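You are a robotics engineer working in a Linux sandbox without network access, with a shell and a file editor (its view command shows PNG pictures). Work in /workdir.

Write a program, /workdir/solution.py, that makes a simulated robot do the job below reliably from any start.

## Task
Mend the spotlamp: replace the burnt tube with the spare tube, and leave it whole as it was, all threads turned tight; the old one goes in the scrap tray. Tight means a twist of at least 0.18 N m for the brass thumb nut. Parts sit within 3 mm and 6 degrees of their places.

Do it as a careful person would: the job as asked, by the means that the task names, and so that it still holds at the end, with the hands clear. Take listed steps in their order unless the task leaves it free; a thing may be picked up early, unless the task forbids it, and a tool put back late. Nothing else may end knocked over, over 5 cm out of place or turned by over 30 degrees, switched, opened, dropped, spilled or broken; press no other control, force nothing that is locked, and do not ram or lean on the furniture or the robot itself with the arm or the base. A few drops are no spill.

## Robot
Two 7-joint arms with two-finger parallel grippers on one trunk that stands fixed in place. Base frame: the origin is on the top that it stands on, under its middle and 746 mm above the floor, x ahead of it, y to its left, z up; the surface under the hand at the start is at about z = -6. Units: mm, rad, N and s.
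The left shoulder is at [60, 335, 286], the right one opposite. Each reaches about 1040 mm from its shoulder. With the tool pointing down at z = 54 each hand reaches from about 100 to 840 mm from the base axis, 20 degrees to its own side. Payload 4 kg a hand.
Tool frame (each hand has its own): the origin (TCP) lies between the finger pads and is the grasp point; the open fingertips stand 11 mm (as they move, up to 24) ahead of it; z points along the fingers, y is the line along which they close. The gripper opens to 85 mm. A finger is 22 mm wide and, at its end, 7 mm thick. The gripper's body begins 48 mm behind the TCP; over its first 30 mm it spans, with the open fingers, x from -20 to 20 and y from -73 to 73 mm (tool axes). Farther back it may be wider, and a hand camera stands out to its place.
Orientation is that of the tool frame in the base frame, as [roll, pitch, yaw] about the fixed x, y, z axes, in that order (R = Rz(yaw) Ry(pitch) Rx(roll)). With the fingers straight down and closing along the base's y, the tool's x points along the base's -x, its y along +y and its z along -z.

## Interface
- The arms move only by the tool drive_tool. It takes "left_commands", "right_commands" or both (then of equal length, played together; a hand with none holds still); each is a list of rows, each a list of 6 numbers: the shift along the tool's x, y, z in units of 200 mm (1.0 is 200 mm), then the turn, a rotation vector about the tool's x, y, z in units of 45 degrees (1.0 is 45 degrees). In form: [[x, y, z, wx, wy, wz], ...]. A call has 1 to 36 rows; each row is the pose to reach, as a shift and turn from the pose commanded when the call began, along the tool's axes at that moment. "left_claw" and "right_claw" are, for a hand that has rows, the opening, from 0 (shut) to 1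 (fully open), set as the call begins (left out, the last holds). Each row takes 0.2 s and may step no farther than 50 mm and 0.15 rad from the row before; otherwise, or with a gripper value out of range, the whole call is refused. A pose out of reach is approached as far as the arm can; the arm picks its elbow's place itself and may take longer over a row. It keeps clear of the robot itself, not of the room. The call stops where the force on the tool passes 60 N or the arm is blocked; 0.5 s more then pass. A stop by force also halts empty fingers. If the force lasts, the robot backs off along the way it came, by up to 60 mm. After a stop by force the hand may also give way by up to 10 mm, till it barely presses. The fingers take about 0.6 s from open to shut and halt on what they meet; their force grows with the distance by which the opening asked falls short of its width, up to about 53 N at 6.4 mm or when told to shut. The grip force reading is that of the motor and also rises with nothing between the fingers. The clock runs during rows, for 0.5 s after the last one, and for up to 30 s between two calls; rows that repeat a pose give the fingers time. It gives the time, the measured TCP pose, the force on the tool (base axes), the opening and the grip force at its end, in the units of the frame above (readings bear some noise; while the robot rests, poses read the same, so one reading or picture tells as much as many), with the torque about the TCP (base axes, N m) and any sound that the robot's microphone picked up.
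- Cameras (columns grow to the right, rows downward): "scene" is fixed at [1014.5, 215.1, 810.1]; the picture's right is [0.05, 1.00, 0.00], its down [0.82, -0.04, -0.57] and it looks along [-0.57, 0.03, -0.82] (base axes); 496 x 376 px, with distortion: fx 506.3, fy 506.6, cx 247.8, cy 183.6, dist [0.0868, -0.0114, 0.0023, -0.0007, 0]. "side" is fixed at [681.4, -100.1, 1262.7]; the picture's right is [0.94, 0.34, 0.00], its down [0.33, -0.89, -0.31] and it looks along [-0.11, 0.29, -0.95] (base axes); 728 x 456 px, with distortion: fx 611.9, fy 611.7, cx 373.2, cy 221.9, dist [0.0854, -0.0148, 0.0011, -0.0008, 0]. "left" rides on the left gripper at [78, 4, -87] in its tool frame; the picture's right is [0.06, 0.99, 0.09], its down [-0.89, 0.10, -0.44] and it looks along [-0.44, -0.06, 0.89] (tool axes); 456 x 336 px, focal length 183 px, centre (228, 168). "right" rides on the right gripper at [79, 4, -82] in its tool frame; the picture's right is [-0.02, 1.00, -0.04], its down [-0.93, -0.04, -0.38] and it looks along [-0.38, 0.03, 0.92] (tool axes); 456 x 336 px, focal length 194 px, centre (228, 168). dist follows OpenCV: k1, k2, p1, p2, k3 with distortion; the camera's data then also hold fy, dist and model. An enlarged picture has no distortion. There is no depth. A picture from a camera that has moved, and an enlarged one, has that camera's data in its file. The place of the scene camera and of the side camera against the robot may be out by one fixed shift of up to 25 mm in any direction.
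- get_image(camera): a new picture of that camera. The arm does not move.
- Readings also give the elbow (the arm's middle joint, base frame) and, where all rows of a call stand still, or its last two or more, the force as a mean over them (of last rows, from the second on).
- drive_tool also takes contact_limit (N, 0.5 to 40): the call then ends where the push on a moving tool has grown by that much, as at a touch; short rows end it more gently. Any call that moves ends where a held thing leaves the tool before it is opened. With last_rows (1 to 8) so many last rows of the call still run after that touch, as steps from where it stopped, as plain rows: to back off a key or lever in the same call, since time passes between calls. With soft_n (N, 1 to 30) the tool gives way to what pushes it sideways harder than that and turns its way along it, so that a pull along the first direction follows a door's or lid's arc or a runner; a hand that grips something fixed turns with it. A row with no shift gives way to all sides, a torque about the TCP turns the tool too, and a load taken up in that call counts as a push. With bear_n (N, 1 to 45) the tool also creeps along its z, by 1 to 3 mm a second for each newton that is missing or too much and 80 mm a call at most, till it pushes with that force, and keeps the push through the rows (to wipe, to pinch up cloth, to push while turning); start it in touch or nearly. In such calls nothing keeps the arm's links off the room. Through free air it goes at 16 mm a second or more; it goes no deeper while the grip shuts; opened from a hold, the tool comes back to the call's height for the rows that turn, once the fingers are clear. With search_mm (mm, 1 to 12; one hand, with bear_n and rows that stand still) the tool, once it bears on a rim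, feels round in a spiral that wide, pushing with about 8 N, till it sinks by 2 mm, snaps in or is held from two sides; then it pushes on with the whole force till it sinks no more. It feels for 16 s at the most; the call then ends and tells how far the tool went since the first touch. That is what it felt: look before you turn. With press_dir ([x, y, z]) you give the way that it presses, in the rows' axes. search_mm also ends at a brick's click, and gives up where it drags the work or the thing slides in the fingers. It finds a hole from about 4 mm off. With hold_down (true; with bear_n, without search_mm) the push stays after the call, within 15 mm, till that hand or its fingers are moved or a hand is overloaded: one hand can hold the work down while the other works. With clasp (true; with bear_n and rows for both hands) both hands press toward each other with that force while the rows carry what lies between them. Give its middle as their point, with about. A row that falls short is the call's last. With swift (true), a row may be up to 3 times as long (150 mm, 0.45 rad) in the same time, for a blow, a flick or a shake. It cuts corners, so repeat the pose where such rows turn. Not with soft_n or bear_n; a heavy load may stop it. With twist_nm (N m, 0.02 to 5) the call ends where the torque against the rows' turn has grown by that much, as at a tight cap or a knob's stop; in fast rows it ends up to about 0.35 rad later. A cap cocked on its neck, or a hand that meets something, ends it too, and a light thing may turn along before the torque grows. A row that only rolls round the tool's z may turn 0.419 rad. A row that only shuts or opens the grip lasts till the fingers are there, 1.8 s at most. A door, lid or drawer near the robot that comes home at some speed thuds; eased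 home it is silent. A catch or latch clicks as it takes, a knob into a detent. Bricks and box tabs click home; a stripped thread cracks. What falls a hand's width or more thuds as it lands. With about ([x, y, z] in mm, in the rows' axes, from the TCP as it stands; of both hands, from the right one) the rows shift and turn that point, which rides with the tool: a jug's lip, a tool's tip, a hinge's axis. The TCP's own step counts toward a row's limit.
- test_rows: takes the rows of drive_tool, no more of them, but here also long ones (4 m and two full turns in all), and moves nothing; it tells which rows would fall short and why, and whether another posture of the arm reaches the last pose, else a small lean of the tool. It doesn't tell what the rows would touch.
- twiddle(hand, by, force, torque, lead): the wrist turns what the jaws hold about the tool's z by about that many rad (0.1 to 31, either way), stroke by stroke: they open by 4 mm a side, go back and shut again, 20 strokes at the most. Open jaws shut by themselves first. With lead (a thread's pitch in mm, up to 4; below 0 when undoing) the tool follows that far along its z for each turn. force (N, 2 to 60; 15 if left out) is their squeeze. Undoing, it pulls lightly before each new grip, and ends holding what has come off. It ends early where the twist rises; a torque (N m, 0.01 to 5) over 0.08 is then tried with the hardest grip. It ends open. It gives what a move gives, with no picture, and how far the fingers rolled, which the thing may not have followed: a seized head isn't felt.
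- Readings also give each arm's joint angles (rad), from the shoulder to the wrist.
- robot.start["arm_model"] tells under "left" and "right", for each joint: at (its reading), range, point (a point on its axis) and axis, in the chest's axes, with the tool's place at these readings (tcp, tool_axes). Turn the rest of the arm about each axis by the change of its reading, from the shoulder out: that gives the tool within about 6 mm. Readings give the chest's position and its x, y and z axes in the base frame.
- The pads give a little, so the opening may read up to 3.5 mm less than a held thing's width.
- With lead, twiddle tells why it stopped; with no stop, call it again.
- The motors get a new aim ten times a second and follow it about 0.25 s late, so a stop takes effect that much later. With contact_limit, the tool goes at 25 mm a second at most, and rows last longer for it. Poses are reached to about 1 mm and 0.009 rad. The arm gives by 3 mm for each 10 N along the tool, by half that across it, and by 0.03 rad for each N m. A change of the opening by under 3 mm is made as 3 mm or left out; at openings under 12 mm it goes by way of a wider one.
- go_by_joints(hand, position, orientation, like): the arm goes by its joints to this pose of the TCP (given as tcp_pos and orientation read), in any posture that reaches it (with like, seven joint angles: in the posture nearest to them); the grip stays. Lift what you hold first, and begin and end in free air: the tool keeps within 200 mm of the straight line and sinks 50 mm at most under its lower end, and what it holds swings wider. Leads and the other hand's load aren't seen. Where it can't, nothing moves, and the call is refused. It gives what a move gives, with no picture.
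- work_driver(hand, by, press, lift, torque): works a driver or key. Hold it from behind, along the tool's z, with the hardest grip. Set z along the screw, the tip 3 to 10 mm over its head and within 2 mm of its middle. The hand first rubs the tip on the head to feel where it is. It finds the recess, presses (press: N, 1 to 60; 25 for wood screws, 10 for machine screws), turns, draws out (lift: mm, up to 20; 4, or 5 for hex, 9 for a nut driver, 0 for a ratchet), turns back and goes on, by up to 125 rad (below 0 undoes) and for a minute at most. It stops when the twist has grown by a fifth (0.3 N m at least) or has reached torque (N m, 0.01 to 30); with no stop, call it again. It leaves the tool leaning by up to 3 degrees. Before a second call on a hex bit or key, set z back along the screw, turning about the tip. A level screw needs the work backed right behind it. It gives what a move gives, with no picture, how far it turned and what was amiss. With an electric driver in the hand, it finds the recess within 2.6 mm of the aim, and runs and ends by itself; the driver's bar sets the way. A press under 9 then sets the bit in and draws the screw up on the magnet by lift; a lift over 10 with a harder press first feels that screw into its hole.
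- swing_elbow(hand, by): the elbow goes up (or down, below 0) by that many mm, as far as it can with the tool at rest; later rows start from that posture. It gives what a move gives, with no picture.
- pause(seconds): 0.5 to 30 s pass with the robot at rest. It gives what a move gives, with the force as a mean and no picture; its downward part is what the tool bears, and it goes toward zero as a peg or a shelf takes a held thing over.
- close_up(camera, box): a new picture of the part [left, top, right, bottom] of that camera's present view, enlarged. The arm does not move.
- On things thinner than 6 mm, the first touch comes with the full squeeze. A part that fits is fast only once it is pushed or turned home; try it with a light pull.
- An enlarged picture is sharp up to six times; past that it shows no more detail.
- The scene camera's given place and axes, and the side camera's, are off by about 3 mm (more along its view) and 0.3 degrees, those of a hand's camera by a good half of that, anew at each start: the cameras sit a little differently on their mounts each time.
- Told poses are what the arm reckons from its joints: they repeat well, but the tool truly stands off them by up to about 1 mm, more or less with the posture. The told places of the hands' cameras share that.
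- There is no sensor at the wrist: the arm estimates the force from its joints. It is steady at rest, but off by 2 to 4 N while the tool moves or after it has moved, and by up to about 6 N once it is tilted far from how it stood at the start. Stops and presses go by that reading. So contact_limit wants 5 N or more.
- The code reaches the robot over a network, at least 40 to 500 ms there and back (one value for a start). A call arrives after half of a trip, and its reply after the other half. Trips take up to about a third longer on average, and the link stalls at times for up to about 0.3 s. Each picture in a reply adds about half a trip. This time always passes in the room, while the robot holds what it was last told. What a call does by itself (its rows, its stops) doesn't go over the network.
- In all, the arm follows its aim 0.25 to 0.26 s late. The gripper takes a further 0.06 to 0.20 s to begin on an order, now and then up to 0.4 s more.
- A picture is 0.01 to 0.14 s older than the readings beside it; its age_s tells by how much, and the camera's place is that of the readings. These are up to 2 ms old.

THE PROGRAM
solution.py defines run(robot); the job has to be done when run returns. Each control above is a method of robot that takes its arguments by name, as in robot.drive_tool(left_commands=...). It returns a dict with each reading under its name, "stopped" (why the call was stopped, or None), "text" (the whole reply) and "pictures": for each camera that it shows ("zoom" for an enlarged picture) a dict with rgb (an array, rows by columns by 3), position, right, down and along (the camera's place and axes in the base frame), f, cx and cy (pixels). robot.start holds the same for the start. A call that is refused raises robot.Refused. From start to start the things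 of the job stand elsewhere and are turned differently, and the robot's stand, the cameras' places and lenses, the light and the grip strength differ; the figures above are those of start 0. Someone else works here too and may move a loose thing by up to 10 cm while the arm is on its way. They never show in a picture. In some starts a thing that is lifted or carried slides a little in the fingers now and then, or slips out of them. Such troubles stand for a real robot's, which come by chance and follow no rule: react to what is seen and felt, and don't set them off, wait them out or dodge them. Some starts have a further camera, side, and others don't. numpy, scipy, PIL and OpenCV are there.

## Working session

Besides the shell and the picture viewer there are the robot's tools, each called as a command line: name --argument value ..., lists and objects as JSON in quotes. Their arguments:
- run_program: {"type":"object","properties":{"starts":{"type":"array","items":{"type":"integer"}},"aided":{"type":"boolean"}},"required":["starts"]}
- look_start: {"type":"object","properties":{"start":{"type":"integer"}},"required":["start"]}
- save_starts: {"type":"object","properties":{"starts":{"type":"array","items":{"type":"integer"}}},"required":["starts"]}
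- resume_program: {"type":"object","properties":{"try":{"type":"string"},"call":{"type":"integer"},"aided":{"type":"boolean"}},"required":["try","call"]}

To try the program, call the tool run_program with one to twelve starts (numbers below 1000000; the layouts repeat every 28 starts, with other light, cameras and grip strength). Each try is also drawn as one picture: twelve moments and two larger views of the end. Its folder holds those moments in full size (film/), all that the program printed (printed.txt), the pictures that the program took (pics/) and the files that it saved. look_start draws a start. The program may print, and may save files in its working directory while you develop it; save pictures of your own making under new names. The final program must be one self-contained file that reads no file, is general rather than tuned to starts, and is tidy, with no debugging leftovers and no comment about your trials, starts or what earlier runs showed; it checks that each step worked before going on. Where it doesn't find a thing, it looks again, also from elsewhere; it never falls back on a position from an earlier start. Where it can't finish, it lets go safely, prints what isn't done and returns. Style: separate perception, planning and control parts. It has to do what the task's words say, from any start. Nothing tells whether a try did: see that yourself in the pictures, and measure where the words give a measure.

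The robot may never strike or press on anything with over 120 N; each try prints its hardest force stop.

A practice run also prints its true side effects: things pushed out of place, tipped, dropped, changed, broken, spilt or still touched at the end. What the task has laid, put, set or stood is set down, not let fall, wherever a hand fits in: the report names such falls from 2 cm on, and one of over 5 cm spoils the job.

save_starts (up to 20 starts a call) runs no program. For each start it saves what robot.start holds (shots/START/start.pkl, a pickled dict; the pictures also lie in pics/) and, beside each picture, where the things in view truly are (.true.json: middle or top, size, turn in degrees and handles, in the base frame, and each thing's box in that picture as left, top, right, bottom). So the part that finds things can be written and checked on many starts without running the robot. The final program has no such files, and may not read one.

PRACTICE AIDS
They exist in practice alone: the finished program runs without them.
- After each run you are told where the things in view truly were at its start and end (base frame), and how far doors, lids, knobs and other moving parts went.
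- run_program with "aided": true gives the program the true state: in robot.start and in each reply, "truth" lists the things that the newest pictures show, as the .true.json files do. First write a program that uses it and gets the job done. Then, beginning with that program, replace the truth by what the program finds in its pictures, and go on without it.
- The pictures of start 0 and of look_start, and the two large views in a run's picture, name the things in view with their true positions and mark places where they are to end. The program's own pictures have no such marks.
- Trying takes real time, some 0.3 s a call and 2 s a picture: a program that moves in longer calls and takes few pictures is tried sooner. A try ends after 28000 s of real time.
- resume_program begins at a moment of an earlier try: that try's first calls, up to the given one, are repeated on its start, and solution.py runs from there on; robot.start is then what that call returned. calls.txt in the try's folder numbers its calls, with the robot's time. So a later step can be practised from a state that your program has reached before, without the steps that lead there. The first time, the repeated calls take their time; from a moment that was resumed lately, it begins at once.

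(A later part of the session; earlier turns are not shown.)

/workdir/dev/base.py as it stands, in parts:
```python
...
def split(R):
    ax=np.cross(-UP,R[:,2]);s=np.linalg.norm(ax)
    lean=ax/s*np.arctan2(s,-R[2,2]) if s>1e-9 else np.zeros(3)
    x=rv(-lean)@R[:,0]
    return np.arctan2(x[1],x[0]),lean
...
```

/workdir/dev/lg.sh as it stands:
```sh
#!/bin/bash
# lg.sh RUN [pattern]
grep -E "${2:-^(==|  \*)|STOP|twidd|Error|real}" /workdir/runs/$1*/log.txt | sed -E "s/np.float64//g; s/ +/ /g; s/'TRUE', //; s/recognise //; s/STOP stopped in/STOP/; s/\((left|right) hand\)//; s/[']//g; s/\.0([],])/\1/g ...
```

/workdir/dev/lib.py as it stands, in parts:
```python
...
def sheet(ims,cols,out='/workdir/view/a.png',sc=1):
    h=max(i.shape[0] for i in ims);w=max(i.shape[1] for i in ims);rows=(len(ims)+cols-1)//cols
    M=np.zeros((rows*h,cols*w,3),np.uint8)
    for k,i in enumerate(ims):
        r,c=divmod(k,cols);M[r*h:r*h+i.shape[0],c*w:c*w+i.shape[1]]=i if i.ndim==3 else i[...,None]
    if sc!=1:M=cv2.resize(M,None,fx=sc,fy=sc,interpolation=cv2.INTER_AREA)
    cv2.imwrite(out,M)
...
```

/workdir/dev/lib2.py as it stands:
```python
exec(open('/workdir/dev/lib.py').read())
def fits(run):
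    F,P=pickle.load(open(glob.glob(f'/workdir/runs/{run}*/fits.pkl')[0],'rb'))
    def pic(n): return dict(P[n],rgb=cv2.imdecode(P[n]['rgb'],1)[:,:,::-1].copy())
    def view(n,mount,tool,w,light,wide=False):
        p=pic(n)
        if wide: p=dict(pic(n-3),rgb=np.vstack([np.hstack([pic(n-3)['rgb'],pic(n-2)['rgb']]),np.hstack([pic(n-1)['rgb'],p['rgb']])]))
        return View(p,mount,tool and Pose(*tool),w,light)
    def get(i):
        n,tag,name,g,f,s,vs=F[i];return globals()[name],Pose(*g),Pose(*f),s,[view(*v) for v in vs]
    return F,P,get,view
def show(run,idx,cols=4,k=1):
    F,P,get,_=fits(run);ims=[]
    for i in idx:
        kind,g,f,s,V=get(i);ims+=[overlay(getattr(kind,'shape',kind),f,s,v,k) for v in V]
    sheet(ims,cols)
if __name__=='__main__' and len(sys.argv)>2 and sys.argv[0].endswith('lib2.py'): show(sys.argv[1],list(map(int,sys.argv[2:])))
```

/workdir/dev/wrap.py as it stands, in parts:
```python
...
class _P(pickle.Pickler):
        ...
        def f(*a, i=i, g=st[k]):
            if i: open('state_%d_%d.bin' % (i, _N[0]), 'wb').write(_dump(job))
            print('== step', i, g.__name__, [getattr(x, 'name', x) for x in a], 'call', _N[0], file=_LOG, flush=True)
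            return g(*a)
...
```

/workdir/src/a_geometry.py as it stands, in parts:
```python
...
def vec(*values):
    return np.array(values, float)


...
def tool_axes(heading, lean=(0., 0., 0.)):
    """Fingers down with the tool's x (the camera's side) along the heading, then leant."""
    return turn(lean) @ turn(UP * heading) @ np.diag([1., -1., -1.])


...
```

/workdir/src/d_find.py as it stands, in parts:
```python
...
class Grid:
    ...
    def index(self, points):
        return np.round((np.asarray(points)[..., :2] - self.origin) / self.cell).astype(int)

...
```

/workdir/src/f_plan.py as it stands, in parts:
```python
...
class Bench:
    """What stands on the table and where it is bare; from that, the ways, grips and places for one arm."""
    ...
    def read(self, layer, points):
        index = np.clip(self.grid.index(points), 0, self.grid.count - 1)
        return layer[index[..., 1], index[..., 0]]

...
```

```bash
        if self.bench.clearance(tool) < 0:
            return False
        self.fly(tool, WIDE_OPEN if self.held is None else None)
        return True

    def pictures_of(self, kind, pose):
        spans = [(-1, 1)] if kind.round or kind is TRAY else [(-1, -0.2), (0.2, 1)]
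        return [self.hand.look(pose(kind.corners(*span) * self.scale)) for span in spans]

    def guesses(self, part):
        """Where a part may be: where it was, then wherever pictures from farther and farther off show one."""
        kind, hand = part.kind, self.hand
        out = azimuth(hand.side, self.lamp.p)
        beyond, before = self.lamp.p + 150 * towards(out), 0.55 * self.lamp.p
        feet = [self.table + (kind.seat if part.fitted else kind.rest) * self.scale]
        outlooks = [(beyond, 420, out, 420), (beyond, 420, out + 1.5, 420), (before, 420, None, 420)]
        if part.pose is not None:
            yield part.pose
            outlooks = [(part.pose.p, 270, None, 150), (part.pose.p, 400, out + 1.5, 300)] + outlooks
            if part is self.busy and self.bench.by_lamp(self.lamp, 100, part.pose.p):
                feet += [self.table + z * self.scale for z in (kind.seat, kind.seat + 14)]
        twins = [other.pose for other in self.parts if other is not part and other.kind is kind and other.pose]
        for centre, distance, yaw, radius in outlooks:
            if self.go_over(centre, distance, yaw, 0.1):
                view = hand.look_wide()
                for foot in feet:
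                    places = guess_places(kind, self.scale, view, foot, centre, radius)
                    yield from [pose for pose in places if all(apart(pose.p, twin.p) > 15 for twin in twins)][:2]

    def locate(self, part):
        """Measure where a part lies now; returns the pictures that show it."""
        kind = part.kind
        for guess in self.guesses(part):
            point = guess((0, 0, kind.top * self.scale))
            if self.go_over(point, 150, slant=0.) if kind.round else self.go_over(point, 175, guess.yaw):
                views = self.pictures_of(kind, guess)
                pose = recognise(kind, [guess], self.scale, views)
                if pose is not None:
                    part.pose = pose.facing((part.pose or pose).R[:, 0])
                    return views
        raise Trouble(f"the {part.name} is not to be found")

    def locate_lamp(self, topmost, by_studs=False):
        """Measure the lamp by its topmost part and, where they are bare, more closely by its studs."""
        topmost.pose = self.seat_of(topmost)
        views = self.locate(topmost)
        self.lamp = level(at_height(topmost.pose.p, self.table), topmost.pose.yaw)
        if by_studs:
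            self.lamp = self.measure_studs((-STUD_X, STUD_X)) or self.lamp
        for part in self.parts:
            if part.fitted and part is not topmost:
                part.pose = self.seat_of(part)
        return views

    def measure_studs(self, ends):
        """The lamp's pose by the tops of one stud or both, if they show where they should."""
        views = [self.hand.look(self.lamp(vec(x, 0, STUD_TOP) * self.scale)) for x in ends]
        play = (3, 3, 0.1, FIXED, FIXED, 0.03 if len(ends) > 1 else FIXED)
        fit = max((fit_shape(STUDS, self.lamp.shifted(offset), self.scale, views, play, 1.)
                   for offset in product((0, -1.2, 1.2), (0, -1.2, 1.2), (0,))), key=lambda f: f.snugness)
        trace("studs", STUDS, self.lamp, fit, fit.snugness, views)  # DEV
        return fit.pose if fit.snugness > 0.45 else None

    def check_hold(self):
        """See how the part lies in the fingers now."""
        hand, kind = self.hand, self.busy.kind
        if not self.holds(kind):
            raise Trouble(f"the {self.busy.name} has left the fingers")
        guess, tips = hand.pose * self.held, hand.pose((0, 0, 18))
        facing, pivot = guess.facing(hand.pose.R[:, 0]), guess.inverse()(tips)
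        views = [hand.look(facing(kind.corners(*span) * self.scale), 14)
                 for span in ([(-1, 1)] if kind.round else [(-1, 0.2), (0.5, 1)])]
        pose = recognise(kind, [guess], self.scale, views, kind.slack, pivot, 0.85)
        if pose is None:
            slid = [guess.turned(pitch * hand.pose.R[:, 1], tips).shifted(hand.pose.R @ (x, 0, z))
                    for pitch, x, z in product((0, -0.15, 0.15), (0, -6, 6), (0, 4))]
            pose = recognise(kind, slid, self.scale, views, kind.slack, pivot)
        if pose is None:
            raise Trouble(f"the {self.busy.name} does not show in the fingers as it should")
        trace("held", (hand.pose.inverse() * pose).p - self.held.p, np.degrees(turn_of(hand.pose.R.T @ pose.R @ self.held.R.T)))  # DEV
        self.held = hand.pose.inverse() * pose

    # ---- taking and putting

    def reach_for(self, part, tool):
        """Bring the open fingers round a part, with a last look that it still lies there."""
        hand, kind = self.hand, part.kind
        gap = 3 if kind.tubular and part.fitted else 7
        way = tool.R[:, 2]
        self.fly(tool.shifted(-32 * way), kind.width * self.scale + 2 * gap)
        hand.trim(tool.shifted(-32 * way), [(0, 0, 20)], 0.7, 4)
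        seen = recognise(kind, [part.pose], self.scale, self.pictures_of(kind, part.pose), (4, 4, 0.3) + (FIXED,) * 3, least=0.5)
        if seen is None or apart(seen.p, part.pose.p) > 3:
            raise Trouble(f"the {part.name} is no longer where it was")
        if self.press_on(tool, way, 0.) > 3.5:
            raise Trouble(f"the fingers met something on their way to the {part.name}")
        hand.trim(tool.shifted(way * min((hand.pose.p - tool.p) @ way, 0)), [(0, 0, 20)], 0.5, 6)

    def press_on(self, tool, way, beyond, stride=4.):
        """Go toward a pose, and a little beyond it, till the tool bears. Returns how far short it ends."""
        hand, short = self.hand, (tool.p - self.hand.pose.p) @ way
        for _ in range(4):
            slow = min(short + beyond, 2 * beyond)
            stopped = hand.slide(way, [(short + beyond - slow, stride), (slow, 1.)])
            before, short = short, (tool.p - hand.pose.p) @ way
            if self.held is not None and not self.holds(self.busy.kind):
                raise Trouble(f"the {self.busy.name} has left the fingers")
            if not stopped or short < 2 or before - short < 1.5:
                break
            stride = 1.5
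        trace("short", short, (hand.pose.p - tool.p)[:2], bool(stopped))  # DEV
        return short

    def take(self, part, goal):
        """Pick a part up, with a grip that suits its goal, and lift it clear of the studs."""
        hand, kind = self.hand, part.kind
        self.reach_for(part, part.pose * self.bench.choose_grip(kind, part.pose, goal, self.lamp))
        hand.set_fingers(kind.width * self.scale - 4 if kind.tubular else 0)
        if not self.holds(kind):
            raise Trouble(f"the fingers missed the {part.name}")
        self.lift(part, hand.pose.inverse() * part.pose)

    def lift(self, part, held):
        self.busy, self.held, part.fitted = part, held, False
        foot = (self.hand.pose * held).p
        over_studs = self.bench.by_lamp(self.lamp, 0, foot) and not part.kind.tubular
        height = self.hand.pose.p[2] + max(self.table + STUD_TOP * self.scale + 6 - foot[2] if over_studs else 22, 8)
        for _ in range(3):
            stopped = self.hand.slide(UP, [(height - self.hand.pose.p[2], 5)], 12)
            if not self.holds(part.kind):
                raise Trouble(f"the {part.name} has left the fingers")
            if not stopped:
                return
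        self.let_go()
        raise Trouble(f"the {part.name} sticks")

    def bring_over(self, goal, height):
        """Carry the held part over its goal and see how it is held; returns the tool's pose at the goal."""
        kind = self.busy.kind
        self.fly(self.bench.choose_put(kind, self.held, goal, self.lamp)[0].shifted(height * UP))
        self.check_hold()
        return self.bench.choose_put(kind, self.held, goal, self.lamp)[0]

    def set_down(self, place):
        """Lower the held part onto a place and let go of it, unless something is in the way there."""
        tool = self.bring_over(place, 46)
        self.hand.travel(tool.shifted(36 * UP), stride=8)
        if self.press_on(tool, -UP, 7., 5.) > 4:
            self.hand.travel(tool.shifted(46 * UP), stride=8)
            return False
        self.let_go()
        return True

    def let_go(self, gap=6.):
        hand, part = self.hand, self.busy
        part.pose, self.held = hand.pose * self.held, None
        hand.set_fingers(part.kind.width * self.scale + 2 * gap)
        self.back_off()

    def back_off(self):
        self.hand.travel(self.hand.pose * Pose(-30 * UP, np.eye(3)), stride=10)

    def lay_aside(self):
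        """Lay the held part at its place on the table, or at another if that one is taken."""
        part = self.busy
        others = [(other.kind, pose) for other in self.parts if other is not part
                  for pose in [other.aside if other.fitted else other.pose] if pose is not None]
        if part.aside is not None and self.bench.by_lamp(self.lamp, 20, part.aside(part.kind.corners())).any():
            part.aside = None
        for _ in range(3):
            part.aside = part.aside or self.bench.lay_out([part.kind], self.lamp, others)[0]
            if self.set_down(part.aside):
                self.busy = None
                return
            others.append((NUT, part.aside))
            part.aside = None
        raise Trouble(f"there is no free place for the {part.name}")

    def recover(self):
        """After a mishap, get the hand empty and the part in hand, or astray on the lamp, onto the table."""
        hand, part = self.hand, self.busy
        if self.held is not None and self.holds(part.kind):
            self.lift(part, self.held)
            return self.lay_aside()
        if self.held is not None:
            lost, self.held = hand.pose * self.held, None
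            ground = part.kind.seat if self.bench.by_lamp(self.lamp, 0, lost.p) else part.kind.rest
            part.pose = level(at_height(lost.p, self.table + ground * self.scale), lost.yaw)
        hand.set_fingers(hand.opening + 8)
        self.back_off()
        if part is not None:
            self.locate(part)
            if part.pose.p[2] > self.table + 25:
                self.take(part, part.aside or self.seat_of(part))
                self.lay_aside()
        self.busy = None


# ======================================================================================
# Control: the job
# ======================================================================================

TRIES = 5
TWISTS = (0.3, 0.25, 0.21)   # N m: the nuts are tightened to the first of these that the pads can pass on
NUT_PILOT = 6.               # how far a nut drops onto its stud before the threads meet


class Job:
    def __init__(self, robot):
        self.robot, self.fitter = robot, None
        self.hands = {side: Hand(robot, side) for side in SHOULDERS}
        self.pictures = robot.start["pictures"]
        self.nuts = [Part("far thumb nut", NUT, True, (STUD_X, 0)), Part("near thumb nut", NUT, True, (-STUD_X, 0))]
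        self.plates = [Part("safety grille", GRILLE, True), Part("filter screen", SCREEN, True),
                       Part("tube retainer", RETAINER, True)]
        self.housing, self.tray = Part("lamp housing", HOUSING, True), Part("scrap tray", TRAY)
        self.burnt, self.spare = Part("burnt tube", BURNT, True), Part("spare tube", SPARE)

    def steps(self):
        """What is to be done, in order, as (words, method, arguments)."""
        return [("find the lamp, the spare tube and the scrap tray", self.survey),
                *((f"take off the {nut.name}", self.undo_nut, nut) for nut in self.nuts),
                *((f"take off the {plate.name}", self.lift_off, plate) for plate in self.plates),
                ("put the burnt tube in the scrap tray", self.scrap_burnt),
                ("fit the spare tube", self.fit_spare),
                *((f"put back the {plate.name}", self.put_back, plate) for plate in self.plates[::-1]),
                *((f"screw the {nut.name} tight", self.do_up_nut, nut) for nut in self.nuts)]

    def persist(self, step, *arguments):
        """Do a step, with new tries after mishaps. Returns whether it got done."""
        for attempt in range(TRIES):
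            try:
                if attempt and self.fitter:
                    self.fitter.recover()
                step(*arguments)
                return True
            except (Trouble, self.robot.Refused) as trouble:
                print(f"Setback: {trouble}.")
                trace("SETBACK", trouble)  # DEV
        return False

    def withdraw(self):
        """Set down what the hand still holds, open it and take it clear of the work."""
        fitter = self.fitter
        if fitter is None:
            return
        hand = fitter.hand
        with suppress(Trouble, self.robot.Refused):
            if fitter.held is not None:
                fitter.lay_aside()
        with suppress(Trouble, self.robot.Refused):
            if fitter.held is not None:
                hand.slide(-UP, [(hand.pose.p[2] - fitter.table, 3)])
                fitter.let_go()
            hand.set_fingers(hand.opening + 6)
            rise(hand)

    def locate_lamp(self):
        topmost = next(part for part in self.plates + [self.housing] if part.fitted)
        return self.fitter.locate_lamp(topmost, self.spare.fitted and not any(nut.fitted for nut in self.nuts))

    def survey(self):
        pictures, self.pictures, self.fitter = self.pictures, {}, None
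        hand, fit, view = sight_lamp(self.robot, self.hands, pictures)
        pairs = look_round(hand, fit.pose((0, 0, NUT_SEAT)))
        hand.light = np.median([pair[0].light for pair in pairs])
        fit = calibrate(hand, Bench(hand.side, pairs, fit.pose, fit.scale), fit, [view])
        for view in sum(pairs, ()):
            view.remount(hand.mount)
        lamp = level(fit.pose.p, fit.pose.yaw).facing(fit.pose.p - SHOULDERS[hand.side])
        bench, loose = Bench(hand.side, pairs, lamp, fit.scale), self.plates + self.nuts
        self.fitter = Fitter(hand, bench, lamp, loose + [self.burnt, self.spare, self.tray])
        for part in (self.spare, self.tray):
            self.fitter.locate(part)
        obstacles = [(part.kind, part.pose) for part in (self.spare, self.tray)]
        for part, place in zip(loose, bench.lay_out([part.kind for part in loose], lamp, obstacles)):
            part.aside = place
        trace("aside", [(p.aside.p[:2].round(), round(np.degrees(p.aside.yaw))) for p in loose], "tall", bench.tall.n)  # DEV

    def grasp_nut(self, nut):
        """Bring the open fingers round a nut on its stud, without turning the wrist."""
        fitter = self.fitter
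        self.locate_lamp()
        fitter.locate(nut)
        if apart(nut.pose.p, fitter.seat_of(nut).p) > 5:
            raise Trouble("the lamp has been moved")
        fitter.reach_for(nut, level(nut.pose.p, fitter.hand.heading) * grip_on(NUT, fitter.scale, 0.))

    def turn_nut(self, nut, by, force, torque):
        """Turn a nut till something ends that, and set the hand upright again in between."""
        hand = self.fitter.hand
        for _ in range(4):
            ended = hand.twiddle(by, force, torque)
            if ended:
                return ended
            upright = Pose(at_height(nut.pose.p, hand.pose.p[2]), tool_axes(hand.heading))
            hand.trim(upright, [(0, 0, 20), (0, 0, -40)], 0.6, 5)
        return "it turns on and on"

    def undo_nut(self, nut):
        fitter = self.fitter
        if nut.fitted:
            self.grasp_nut(nut)
            ended = self.turn_nut(nut, -17., 50., 0.6)
            if not fitter.holds(NUT):
                if "nothing" in ended or "left the" in ended:
                    fitter.busy, nut.fitted = nut, False
                raise Trouble(f"the {nut.name} did not come off in the fingers: {ended}")
            fitter.lift(nut, grip_on(NUT, fitter.scale, 0.).inverse())
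            fitter.lay_aside()

    def lift_off(self, plate):
        if plate.fitted:
            self.locate_lamp()
            self.fitter.take(plate, plate.aside)
            self.fitter.lay_aside()

    def scrap_burnt(self):
        fitter, burnt, tray = self.fitter, self.burnt, self.tray

        def bed():
            return level(at_height(tray.pose.p, fitter.table + (TRAY_FLOOR + TUBE_RADIUS) * fitter.scale), tray.pose.yaw)

        if burnt.fitted:
            views = self.locate_lamp()
            seat = burnt_seat(fitter.lamp, fitter.scale, views)
            if seat is None:
                raise Trouble("none of the tubes looks burnt")
            burnt.seat = self.spare.seat = (0., seat)
            burnt.pose = fitter.seat_of(burnt)
        else:
            fitter.locate(burnt)
        fitter.take(burnt, bed())
        fitter.locate(tray)
        if not fitter.set_down(bed()):
            raise Trouble("something is in the way in the scrap tray")
        fitter.locate(burnt)
        fitter.locate(tray)
        ends = tray.pose.inverse()(burnt.pose(BURNT.corners() * fitter.scale)) / fitter.scale
        if (np.abs(ends) > (TRAY_X, TRAY_Y, TRAY_TOP - 5)).any():
            raise Trouble("the burnt tube does not lie in the scrap tray")
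        fitter.busy = None

    def lower_into(self, tool, above, span):
        """From just over what it must pass, lower the held part till it bears. Returns how far short that is."""
        fitter, hand = self.fitter, self.fitter.hand
        hand.travel(tool.shifted(above * UP), stride=5)
        hand.trim(tool.shifted(above * UP), fitter.held([(span, 0, 0), (-span, 0, 0)]), 0.4)
        return fitter.press_on(tool, -UP, 5., 2.)

    def check_seated(self, part):
        """Let go of a part that feels home, and see that it is."""
        fitter = self.fitter
        fitter.let_go(2.5 if part.kind.tubular else 6.)
        fitter.locate(part)
        ends = vec(part.kind.half[0], 0, 0) * [[1], [-1]] if part.kind.tubular else part.kind.corners()
        off = norm(part.pose.facing(fitter.lamp.R[:, 0])(ends) - fitter.seat_of(part)(ends), axis=1).max()
        trace("off", off)  # DEV
        if off > 2.8:
            raise Trouble(f"the {part.name} lies {off:.0f} mm off its seat")
        fitter.busy, part.fitted = None, True

    def fit_spare(self):
        fitter, spare = self.fitter, self.spare
        fitter.locate(spare)
        fitter.take(spare, fitter.seat_of(spare))
        self.locate_lamp()
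        above = (BLOCK_TOP - SEAT_Z + TUBE_RADIUS) * fitter.scale + 2
        for nudge in (0., -0.7, 0.7):
            fitter.bring_over(fitter.seat_of(spare), above + 40)
            views = fitter.pictures_of(HOUSING, fitter.lamp)
            lamp = recognise(HOUSING, [fitter.lamp], fitter.scale, views, least=0.55)
            if lamp is None:
                raise Trouble("the lamp has been moved")
            fitter.lamp = lamp
            goal = fitter.seat_of(spare).shifted(nudge * lamp.R[:, 0])
            if self.lower_into(fitter.bench.choose_put(SPARE, fitter.held, goal, lamp)[0], above, TUBE_HALF) < 2.5:
                return self.check_seated(spare)
            fitter.lift(spare, fitter.held)
        raise Trouble("the spare tube does not go into its seat")

    def put_back(self, plate):
        fitter = self.fitter
        self.locate_lamp()
        fitter.locate(plate)
        goal, above = fitter.seat_of(plate), (STUD_TOP - plate.kind.seat) * fitter.scale + 2.5
        fitter.take(plate, goal)
        for nudge in (0., -0.9, 0.9):
            tool = fitter.bring_over(goal.shifted(nudge * goal.R[:, 0]), above + 24)
            if abs(self.lower_into(tool, above, STUD_X)) < 2.5:
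                return self.check_seated(plate)
            fitter.lift(plate, fitter.held)
        raise Trouble(f"the {plate.name} does not go onto the studs")

    def start_nut(self, nut):
        """Set a nut on its stud, so far that the threads meet."""
        fitter, hand = self.fitter, self.fitter.hand
        self.locate_lamp()
        nut.pose = level(at_height(nut.pose.p, fitter.table), 0.)
        fitter.locate(nut)
        fitter.take(nut, fitter.seat_of(nut))
        for _ in range(3):
            fitter.go_over(fitter.seat_of(nut, STUD_TOP).p, 150, slant=0.)
            lamp = fitter.measure_studs(nut.seat[:1])
            if lamp is None:
                raise Trouble("the lamp has been moved")
            fitter.lamp = lamp
            tool = fitter.bring_over(fitter.seat_of(nut, STUD_TOP - NUT_PILOT), NUT_PILOT + 26)
            if 2.5 < self.lower_into(tool, NUT_PILOT + 2.5, 0.) < NUT_PILOT + 4:
                hand.drive([STILL] * 2, bear_n=8, search_mm=3)
            if fitter.holds(NUT) and abs(hand.pose.p[2] - tool.p[2]) < 2.5:
                nut.pose, nut.fitted = fitter.seat_of(nut), True
                fitter.busy = fitter.held = None
                return
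            fitter.lift(nut, fitter.held)
        raise Trouble(f"the {nut.name} does not go onto its stud")

    def do_up_nut(self, nut):
        fitter, hand = self.fitter, self.fitter.hand
        self.undo_nut(nut)
        self.start_nut(nut)
        seated = hand.pose.p[2] - (STUD_TOP - NUT_PILOT - NUT_SEAT) * fitter.scale
        for twist in TWISTS:
            ended = self.turn_nut(nut, 15., 20., twist)
            trace("over seat", hand.pose.p[2] - seated)  # DEV
            if "nothing" in ended:
                fitter.busy, nut.fitted = nut, False
                break
            if "torque asked for" in ended and hand.pose.p[2] < seated + 2:
                print(f"The {nut.name} is tight at {twist} N m.")
                return fitter.back_off()
        raise Trouble(f"the {nut.name} did not come tight: {ended}")


def run(robot):
    job = Job(robot)
    steps = job.steps()
    while steps and job.persist(*steps[0][1:]):
        steps.pop(0)
    job.withdraw()
    print("Not done: " + "; ".join(step[0] for step in steps) + "." if steps else "The spotlamp is mended.")
E
python3 - <<'E'
p=open('/workdir/src/a_geometry.py').read()
p=p.replace('from dataclasses','from contextlib import suppress\nfrom dataclasses');open('/workdir/src/a_geometry.py','w').write(p)
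p=open('/workdir/src/b_vision.py').read()
p=p.replace('''    support: float   # the share of the model's visible edges that the pictures bear out
''','''    support: float = 0.    # the share of the model's visible edges that the pictures bear out
    snugness: float = 0.   # and the share that they bear out very closely
''').replace("gone, support = np.zeros(13), 0.","gone = np.zeros(13)").replace('''            support = np.mean((sure > 0.15) & (np.abs(errors) < 0.6))
    return Fit(pose, scale, support)''','''    return Fit(pose, scale, np.mean((sure > 0.15) & (np.abs(errors) < 0.6)),
               np.mean(sure * np.exp(-(errors / 0.25) ** 2)))''').replace("return Fit(pose, scale, 0.)","return Fit(pose, scale)")
open('/workdir/src/b_vision.py','w').write(p)
p=open('/workdir/src/d_find.py').read()
p=p.replace("play=None, pivot=(0, 0, 0)):","play=None, pivot=(0, 0, 0), least=0.72):").replace("fit.support > 0.72 and","fit.support > least and").replace("Fit(guess, 1., 0.)","Fit(guess, 1.)").replace("for reach in (1.2, 3., 8.)), key=lambda f: f.support)","for reach in (1.2, 3., 8.)), key=lambda f: f.support + f.snugness)")
open('/workdir/src/d_find.py','w').write(p)
p=open('/workdir/dev/wrap.py').read()
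p=p.replace("job.hand.reply = job.robot.start","job.fitter.hand.reply = job.robot.start").replace("'left joints', 'right joints', 'stopped'","'left joints', 'right joints', 'stopped', 'strokes'")
open('/workdir/dev/wrap.py','w').write(p)
E
cat > /tmp/v.py <<'E'
exec(open('/workdir/dev/lib2.py').read())
F,P,get,view=fits('012')
for i in (14,18):
    kind,g,f,s,V=get(i)
    R=[fit_shape(STUDS,g.shifted(o),s,V,(3,3,.1,FIXED,FIXED,FIXED),1.) for o in product((0,-1.2,1.2),(0,-1.2,1.2),(0,))]
    print([(r.pose.p[:2].round(1).tolist(),round(float(r.snugness),2)) for r in R])
E
python3 /tmp/v.py; python3 dev/build.py dev 1
```

```text
[([456.4, 318.9], 0.7), ([456.4, 318.3], 0.39), ([456.4, 318.9], 0.71), ([456.4, 318.9], 0.7), ([456.5, 318.8], 0.6), ([456.4, 318.9], 0.71), ([456.4, 318.9], 0.7), ([457.5, 317.5], 0.28), ([456.4, 318.9], 0.7)]
[([456.8, 318.2], 0.66), ([456.6, 317.5], 0.38), ([456.8, 318.2], 0.67), ([456.8, 318.2], 0.66), ([456.6, 317.5], 0.39), ([456.8, 318.2], 0.67), ([456.8, 318.2], 0.66), ([456.7, 317.4], 0.45), ([456.8, 318.9], 0.39)]
```

run_program --starts '[1,20]' --aided true

```text
start 1: the program ran to its end; ended at 175 s after 135 calls; force stops 0; side effects: none; picture: runs/014_start1/film.png
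truly, at the start (base frame, mm): lamp housing middle [473.0, 382.0, 35.0], turned 44.0 degrees; tube middle [495.0, 359.0, 34.0], turned 44.0 degrees; spare tube middle [729.0, 273.0, 2.0], turned 29.0 degrees; tube middle [451.0, 404.0, 34.0], turned 44.0 degrees; tube retainer middle [473.0, 382.0, 48.0], turned 44.0 degrees; filter screen middle [473.0, 382.0, 65.0], turned 44.0 degrees; safety grille middle [473.0, 382.0, 73.0], turned 44.0 degrees; brass thumb nut middle [411.0, 321.0, 71.0], turned 44.0 degrees; brass thumb nut middle [536.0, 442.0, 71.0], turned 44.0 degrees; burnt tube middle [473.0, 382.0, 34.0], turned 44.0 degrees; scrap top [655.0, 559.0, -2.0], turned -87.0 degrees; spotlamp leaflet middle [362.0, 527.0, 122.0], turned 50.0 degrees; ointment mill leaflet middle [143.0, 632.0, 122.0], turned -129.0 degrees; scrap tray middle [655.0, 559.0, 8.0], turned -87.0 degrees
truly, at the end (base frame, mm): lamp housing middle [473.0, 382.0, 35.0], turned 44.0 degrees; tube middle [495.0, 359.0, 34.0], turned 44.0 degrees; spare tube middle [729.0, 273.0, 2.0], turned 29.0 degrees; tube middle [451.0, 404.0, 34.0], turned 44.0 degrees; tube retainer middle [473.0, 382.0, 48.0], turned 44.0 degrees; filter screen middle [473.0, 382.0, 65.0], turned 44.0 degrees; safety grille middle [473.0, 382.0, 73.0], turned 44.0 degrees; brass thumb nut middle [411.0, 321.0, 71.0], turned 44.0 degrees; brass thumb nut middle [536.0, 442.0, 71.0], turned 44.0 degrees; burnt tube middle [473.0, 382.0, 34.0], turned 44.0 degrees; scrap top [655.0, 559.0, -2.0], turned -87.0 degrees; scrap tray middle [655.0, 559.0, 8.0], turned -87.0 degrees; spotlamp leaflet middle [362.0, 527.0, 122.0], turned 50.0 degrees; tube rest middle [746.0, 388.0, 4.0], turned 65.0 degrees
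Setback: the scrap tray is not to be found.
The spotlamp is mended.

start 20: the program ran to its end; ended at 132 s after 104 calls; force stops 0; side effects: none; picture: runs/014_start20/film.png
truly, at the start (base frame, mm): lamp housing middle [515.0, -217.0, 33.0], turned -16.0 degrees; tube middle [506.0, -249.0, 32.0], turned -16.0 degrees; spare tube middle [743.0, -398.0, 3.0], turned -154.0 degrees; tube middle [524.0, -185.0, 32.0], turned -16.0 degrees; tube retainer middle [515.0, -217.0, 47.0], turned -16.0 degrees; filter screen middle [515.0, -217.0, 65.0], turned -16.0 degrees; safety grille middle [515.0, -217.0, 74.0], turned -16.0 degrees; brass thumb nut middle [428.0, -192.0, 72.0], turned -16.0 degrees; brass thumb nut middle [603.0, -242.0, 72.0], turned -16.0 degrees; burnt tube middle [515.0, -217.0, 32.0], turned -16.0 degrees; scrap top [770.0, -218.0, -5.0], turned 124.0 degrees; spotlamp leaflet middle [530.0, 0.0, 132.0], turned 3.0 degrees; ointment mill leaflet middle [481.0, 272.0, 132.0], turned -175.0 degrees; tube rest middle [778.0, -354.0, 1.0], turned -8.0 degrees
truly, at the end (base frame, mm): lamp housing middle [515.0, -217.0, 33.0], turned -16.0 degrees; tube middle [506.0, -249.0, 32.0], turned -16.0 degrees; spare tube middle [743.0, -398.0, 3.0], turned -154.0 degrees; tube middle [524.0, -185.0, 32.0], turned -16.0 degrees; tube retainer middle [515.0, -217.0, 47.0], turned -16.0 degrees; filter screen middle [515.0, -217.0, 65.0], turned -16.0 degrees; safety grille middle [515.0, -217.0, 74.0], turned -16.0 degrees; brass thumb nut middle [428.0, -192.0, 72.0], turned -16.0 degrees; brass thumb nut middle [603.0, -242.0, 72.0], turned -16.0 degrees; burnt tube middle [515.0, -217.0, 32.0], turned -16.0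 degrees; scrap top [770.0, -218.0, -5.0], turned 124.0 degrees; scrap tray middle [770.0, -218.0, 5.0], turned 124.0 degrees; gear guard middle [213.0, 467.0, 50.0], turned -175.0 degrees; tube rest middle [778.0, -354.0, 1.0], turned -8.0 degrees; gear guard middle [154.0, 435.0, 50.0], turned 18.0 degrees; outlet chute middle [293.0, 639.0, 26.0], turned -85.0 degrees
Setback: there is no room on the table to lay the parts aside.
The spotlamp is mended.
```

```bash
cd /workdir; for s in 1 20; do dev/lg.sh 014_start$s; done
```

```text
== step 0 survey [] call 0
 * sight [493.59 387.17 -4. ] [473.12 382.18 -4. ] 0.991 0.876
 * #0 lamp SHUT_LAMP [473.66 381.3 -5.83] yaw 44.0 tilt 0.0 d [0. 0. 0.] sup 0.90 col 1.00 ([473 382 35] 44 0 -6.0)
 * 0.998 [-1. 0.97 -0.07 0. 0. 0. ]
 * rated [((0.59) array([462. 400. -10.])) ((0.59) array([395. 326. 1.])) ((0.59) array([482. 428. -19.]))]
 * rated [((0.99) array([731. 272. 1.])) ((0.7) array([401. 324. 1.])) ((0.67) array([485. 403. -15.]))]
 * #1 SPARE [729.83 272.93 1.53] yaw -150.9 tilt 0.2 d [ 0.48 -0.91 0.26] sup 0.98 col 0.95 ([729 273 2] 29 0 -6.0)
 * rated [((1.35) array([661. 549. 12.])) ((0.83) array([656. 543. -8.])) ((0.62) array([481. 377. 1.]))]
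 * #2 TRAY [667.22 555.08 10.03] yaw 3.2 tilt 0.0 d [ 6.89 6.03 -1.95] sup 0.65 col 0.46 ([655 559 8] -87 0 -6.0)
 * rated [((0.81) array([482. 378. 1.])) ((0.63) array([497. 393. -13.])) ((0.58) array([495. 456. -11.]))]
 * #3 TRAY [481.72 374.81 8.05] yaw 43.8 tilt 0.0 d [-1.91 -2.17 7.44] sup 0.77 col 0.00 ([655 559 8] -87 0 -6.0)
 * rated [((0.95) array([466. 329. -0.])) ((0.84) array([470. 400. -11.])) ((0.78) array([448. 378. -2.]))]
 * #4 TRAY [469.14 323.44 6.92] yaw 134.1 tilt 0.0 d [-6.26 1.9 7. ] sup 0.43 col 0.00 ([655 559 8] -87 0 -6.0)
 * #5 TRAY [471.99 400.8 -18.1 ] yaw 44.0 tilt 0.0 d [ 2.44 -1.01 -7.57] sup 0.65 col 0.00 ([655 559 8] -87 0 -6.0)
 * SETBACK the scrap tray is not to be found
== step 0 survey [] call 75
 * sight [403.65 420.58 -4. ] [382.16 430.58 -4. ] 0.943 0.238
 * sight [493.66 387.19 -4. ] [473.3 381.38 -4. ] 0.991 0.865
 * #6 lamp SHUT_LAMP [473.23 381.14 -6.33] yaw 44.2 tilt 0.0 d [0. 0. 0.] sup 0.90 col 1.00 ([473 382 35] 44 0 -6.0)
 * 0.999 [-0.66 1.67 -0.59 0. 0. -0. ]
 * #7 SPARE [729.25 272.6 0.63] yaw -150.7 tilt 0.2 d [ 0.66 0. -0.9 ] sup 0.98 col 0.95 ([729 273 2] 29 0 -6.0)
 * rated [((1.37) array([654. 559. -9.])) ((1.34) array([666. 560. -9.])) ((0.95) array([656. 543. -8.]))]
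 * #8 TRAY [655.41 558.47 -6.45] yaw 3.3 tilt 0.0 d [ 0.89 -0.45 2.33] sup 0.99 col 0.92 ([655 559 8] -87 0 -6.0)
 * aside [(array([313. 149.]) 59) (array([505. 149.]) 44) (array([361. -19.]) 44) (array([577. 281.]) 44) (array([625. 329.]) 44)] tall 377
real 133 s cpu 15
== step 0 survey [] call 0
 * sight [ 513.92 -219.55 -4. ] [ 512.53 -217.09 -4. ] 1.022 0.906
 * #0 lamp SHUT_LAMP [ 515.2 -216.2 -9.7] yaw -16.7 tilt 0.0 d [0. 0. 0.] sup 0.91 col 1.00 ([515 -217 33] -16 0 -9.0)
 * 1.046 [-2.12 1.69 -3.71 -0. -0. 0.01]
 * rated [((1.3) array([ 741. -400. -1.])) ((1.3) array([ 741. -400. -1.])) ((0.71) array([ 525. -244. -22.]))]
 * #1 SPARE [ 739.54 -398.59 -2.31] yaw 25.2 tilt 6.6 d [-1.16 2.03 -0.87] sup 0.79 col 0.47 ([743 -398 3] -154 7 -11.0)
 * rated [((1.36) array([ 771. -215. -5.])) ((0.64) array([ 483. -183. -9.])) ((0.61) array([ 541. -205. -18.]))]
 * #2 TRAY [ 769.66 -216.31 -9.73] yaw 33.0 tilt 0.0 d [-2.29 -0.36 -4.5 ] sup 0.98 col 0.92 ([770 -218 5] 124 0 -9.0)
 * SETBACK there is no room on the table to lay the parts aside
== step 0 survey [] call 54
 * sight [ 497.81 -219.39 -4. ] [ 514.04 -215.71 -4. ] 1.032 0.861
 * #3 lamp SHUT_LAMP [ 515.24 -216.07 -9.59] yaw 163.8 tilt 0.0 d [0. 0. 0.] sup 0.91 col 1.00 ([515 -217 33] -16 0 -9.0)
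 * 1.043 [-2.4 1.78 -2.89 0. 0. 0. ]
 * #4 SPARE [ 739.47 -399. -2.13] yaw 25.7 tilt 6.6 d [-0.22 -0.35 0.2 ] sup 0.81 col 0.47 ([743 -398 3] -154 7 -11.0)
 * #5 TRAY [ 769.7 -216.51 -9.8 ] yaw 33.4 tilt 0.0 d [-0.07 -0.2 -0.06] sup 0.99 col 0.92 ([770 -218 5] 124 0 -9.0)
 * aside [(array([ 319. -352.]) -1) (array([ 247. -208.]) -1) (array([187. -64.]) -1) (array([ 475. -352.]) -16) (array([ 535. -376.]) -16)] tall 436
real 98 s cpu 10
```

```bash
cd /workdir && cat >> dev/lib2.py <<'E'
def all_views(run,mount=None,light=None):
    """every picture of a run as a View with its tool pose (from the log); stitched ones under their last call"""
    import re
    F,P,get,view=fits(run);T={}
    for l in open(glob.glob(f'/workdir/runs/{run}*/log.txt')[0]):
        m=re.match(r'(\d+) \w+ [lr] .* t [\d.]+ (\[.*?\]) h(\S+) \[(.*?)\] F .* w (\S+) g',l)
        if m: T[int(m[1])]=((vec(*eval(m[2])),tool_axes(np.radians(float(m[3])),np.radians([*map(float,m[4].split()),0]))),float(m[5]))
    out={}
    for n in P:
        k=max([t for t in T if t<n],default=None)
        if k is None: continue
        wide=all(n-j in P and abs(P[n-j]['f']-P[n]['f'])<.01 for j in range(4)) and P[n]['cx']<1
        v=view(n,mount,T[k][0],T[k][1],light,wide);v.kind='wide' if wide else 'plain' if abs(P[n]['cx']-228)<.01 and P[n]['f']<230 else 'zoom';out[n]=v
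    return out
E
cat > /tmp/v.py <<'E'
exec(open('/workdir/dev/lib2.py').read())
V=all_views('014_start1');ims=[cv2.resize(v.rgb[:,:,::-1],None,fx=.5,fy=.5,interpolation=cv2.INTER_AREA) for n,v in V.items() if v.kind=='wide'][:5]
for r in ('014_start1','014_start20'):
  F,P,get,view=fits(r)
  for i in [i for i,f in enumerate(F) if f[1]=='lamp'][:1+(r[-1]=='0')]:
    _,_,lamp,s,W=get(i);V=all_views(r,W[0].mount);pl=[v for n,v in V.items() if v.kind=='plain' and n<F[i][0]][-10:]
    B=Bench('left' if r[-1]=='1' else 'right',list(zip(pl[::2],pl[1::2])),lamp,s);im=np.dstack([B.low*120]*3).astype(np.uint8)
    for p in B.tall.data: cv2.circle(im,tuple(B.grid.index(p)),1,(0,int(255-p[2]*.8),255),-1)
    ims.append(im[::-1][7:-7])
sheet(ims,4)
E
python3 /tmp/v.py
```

```text
(no output)
```

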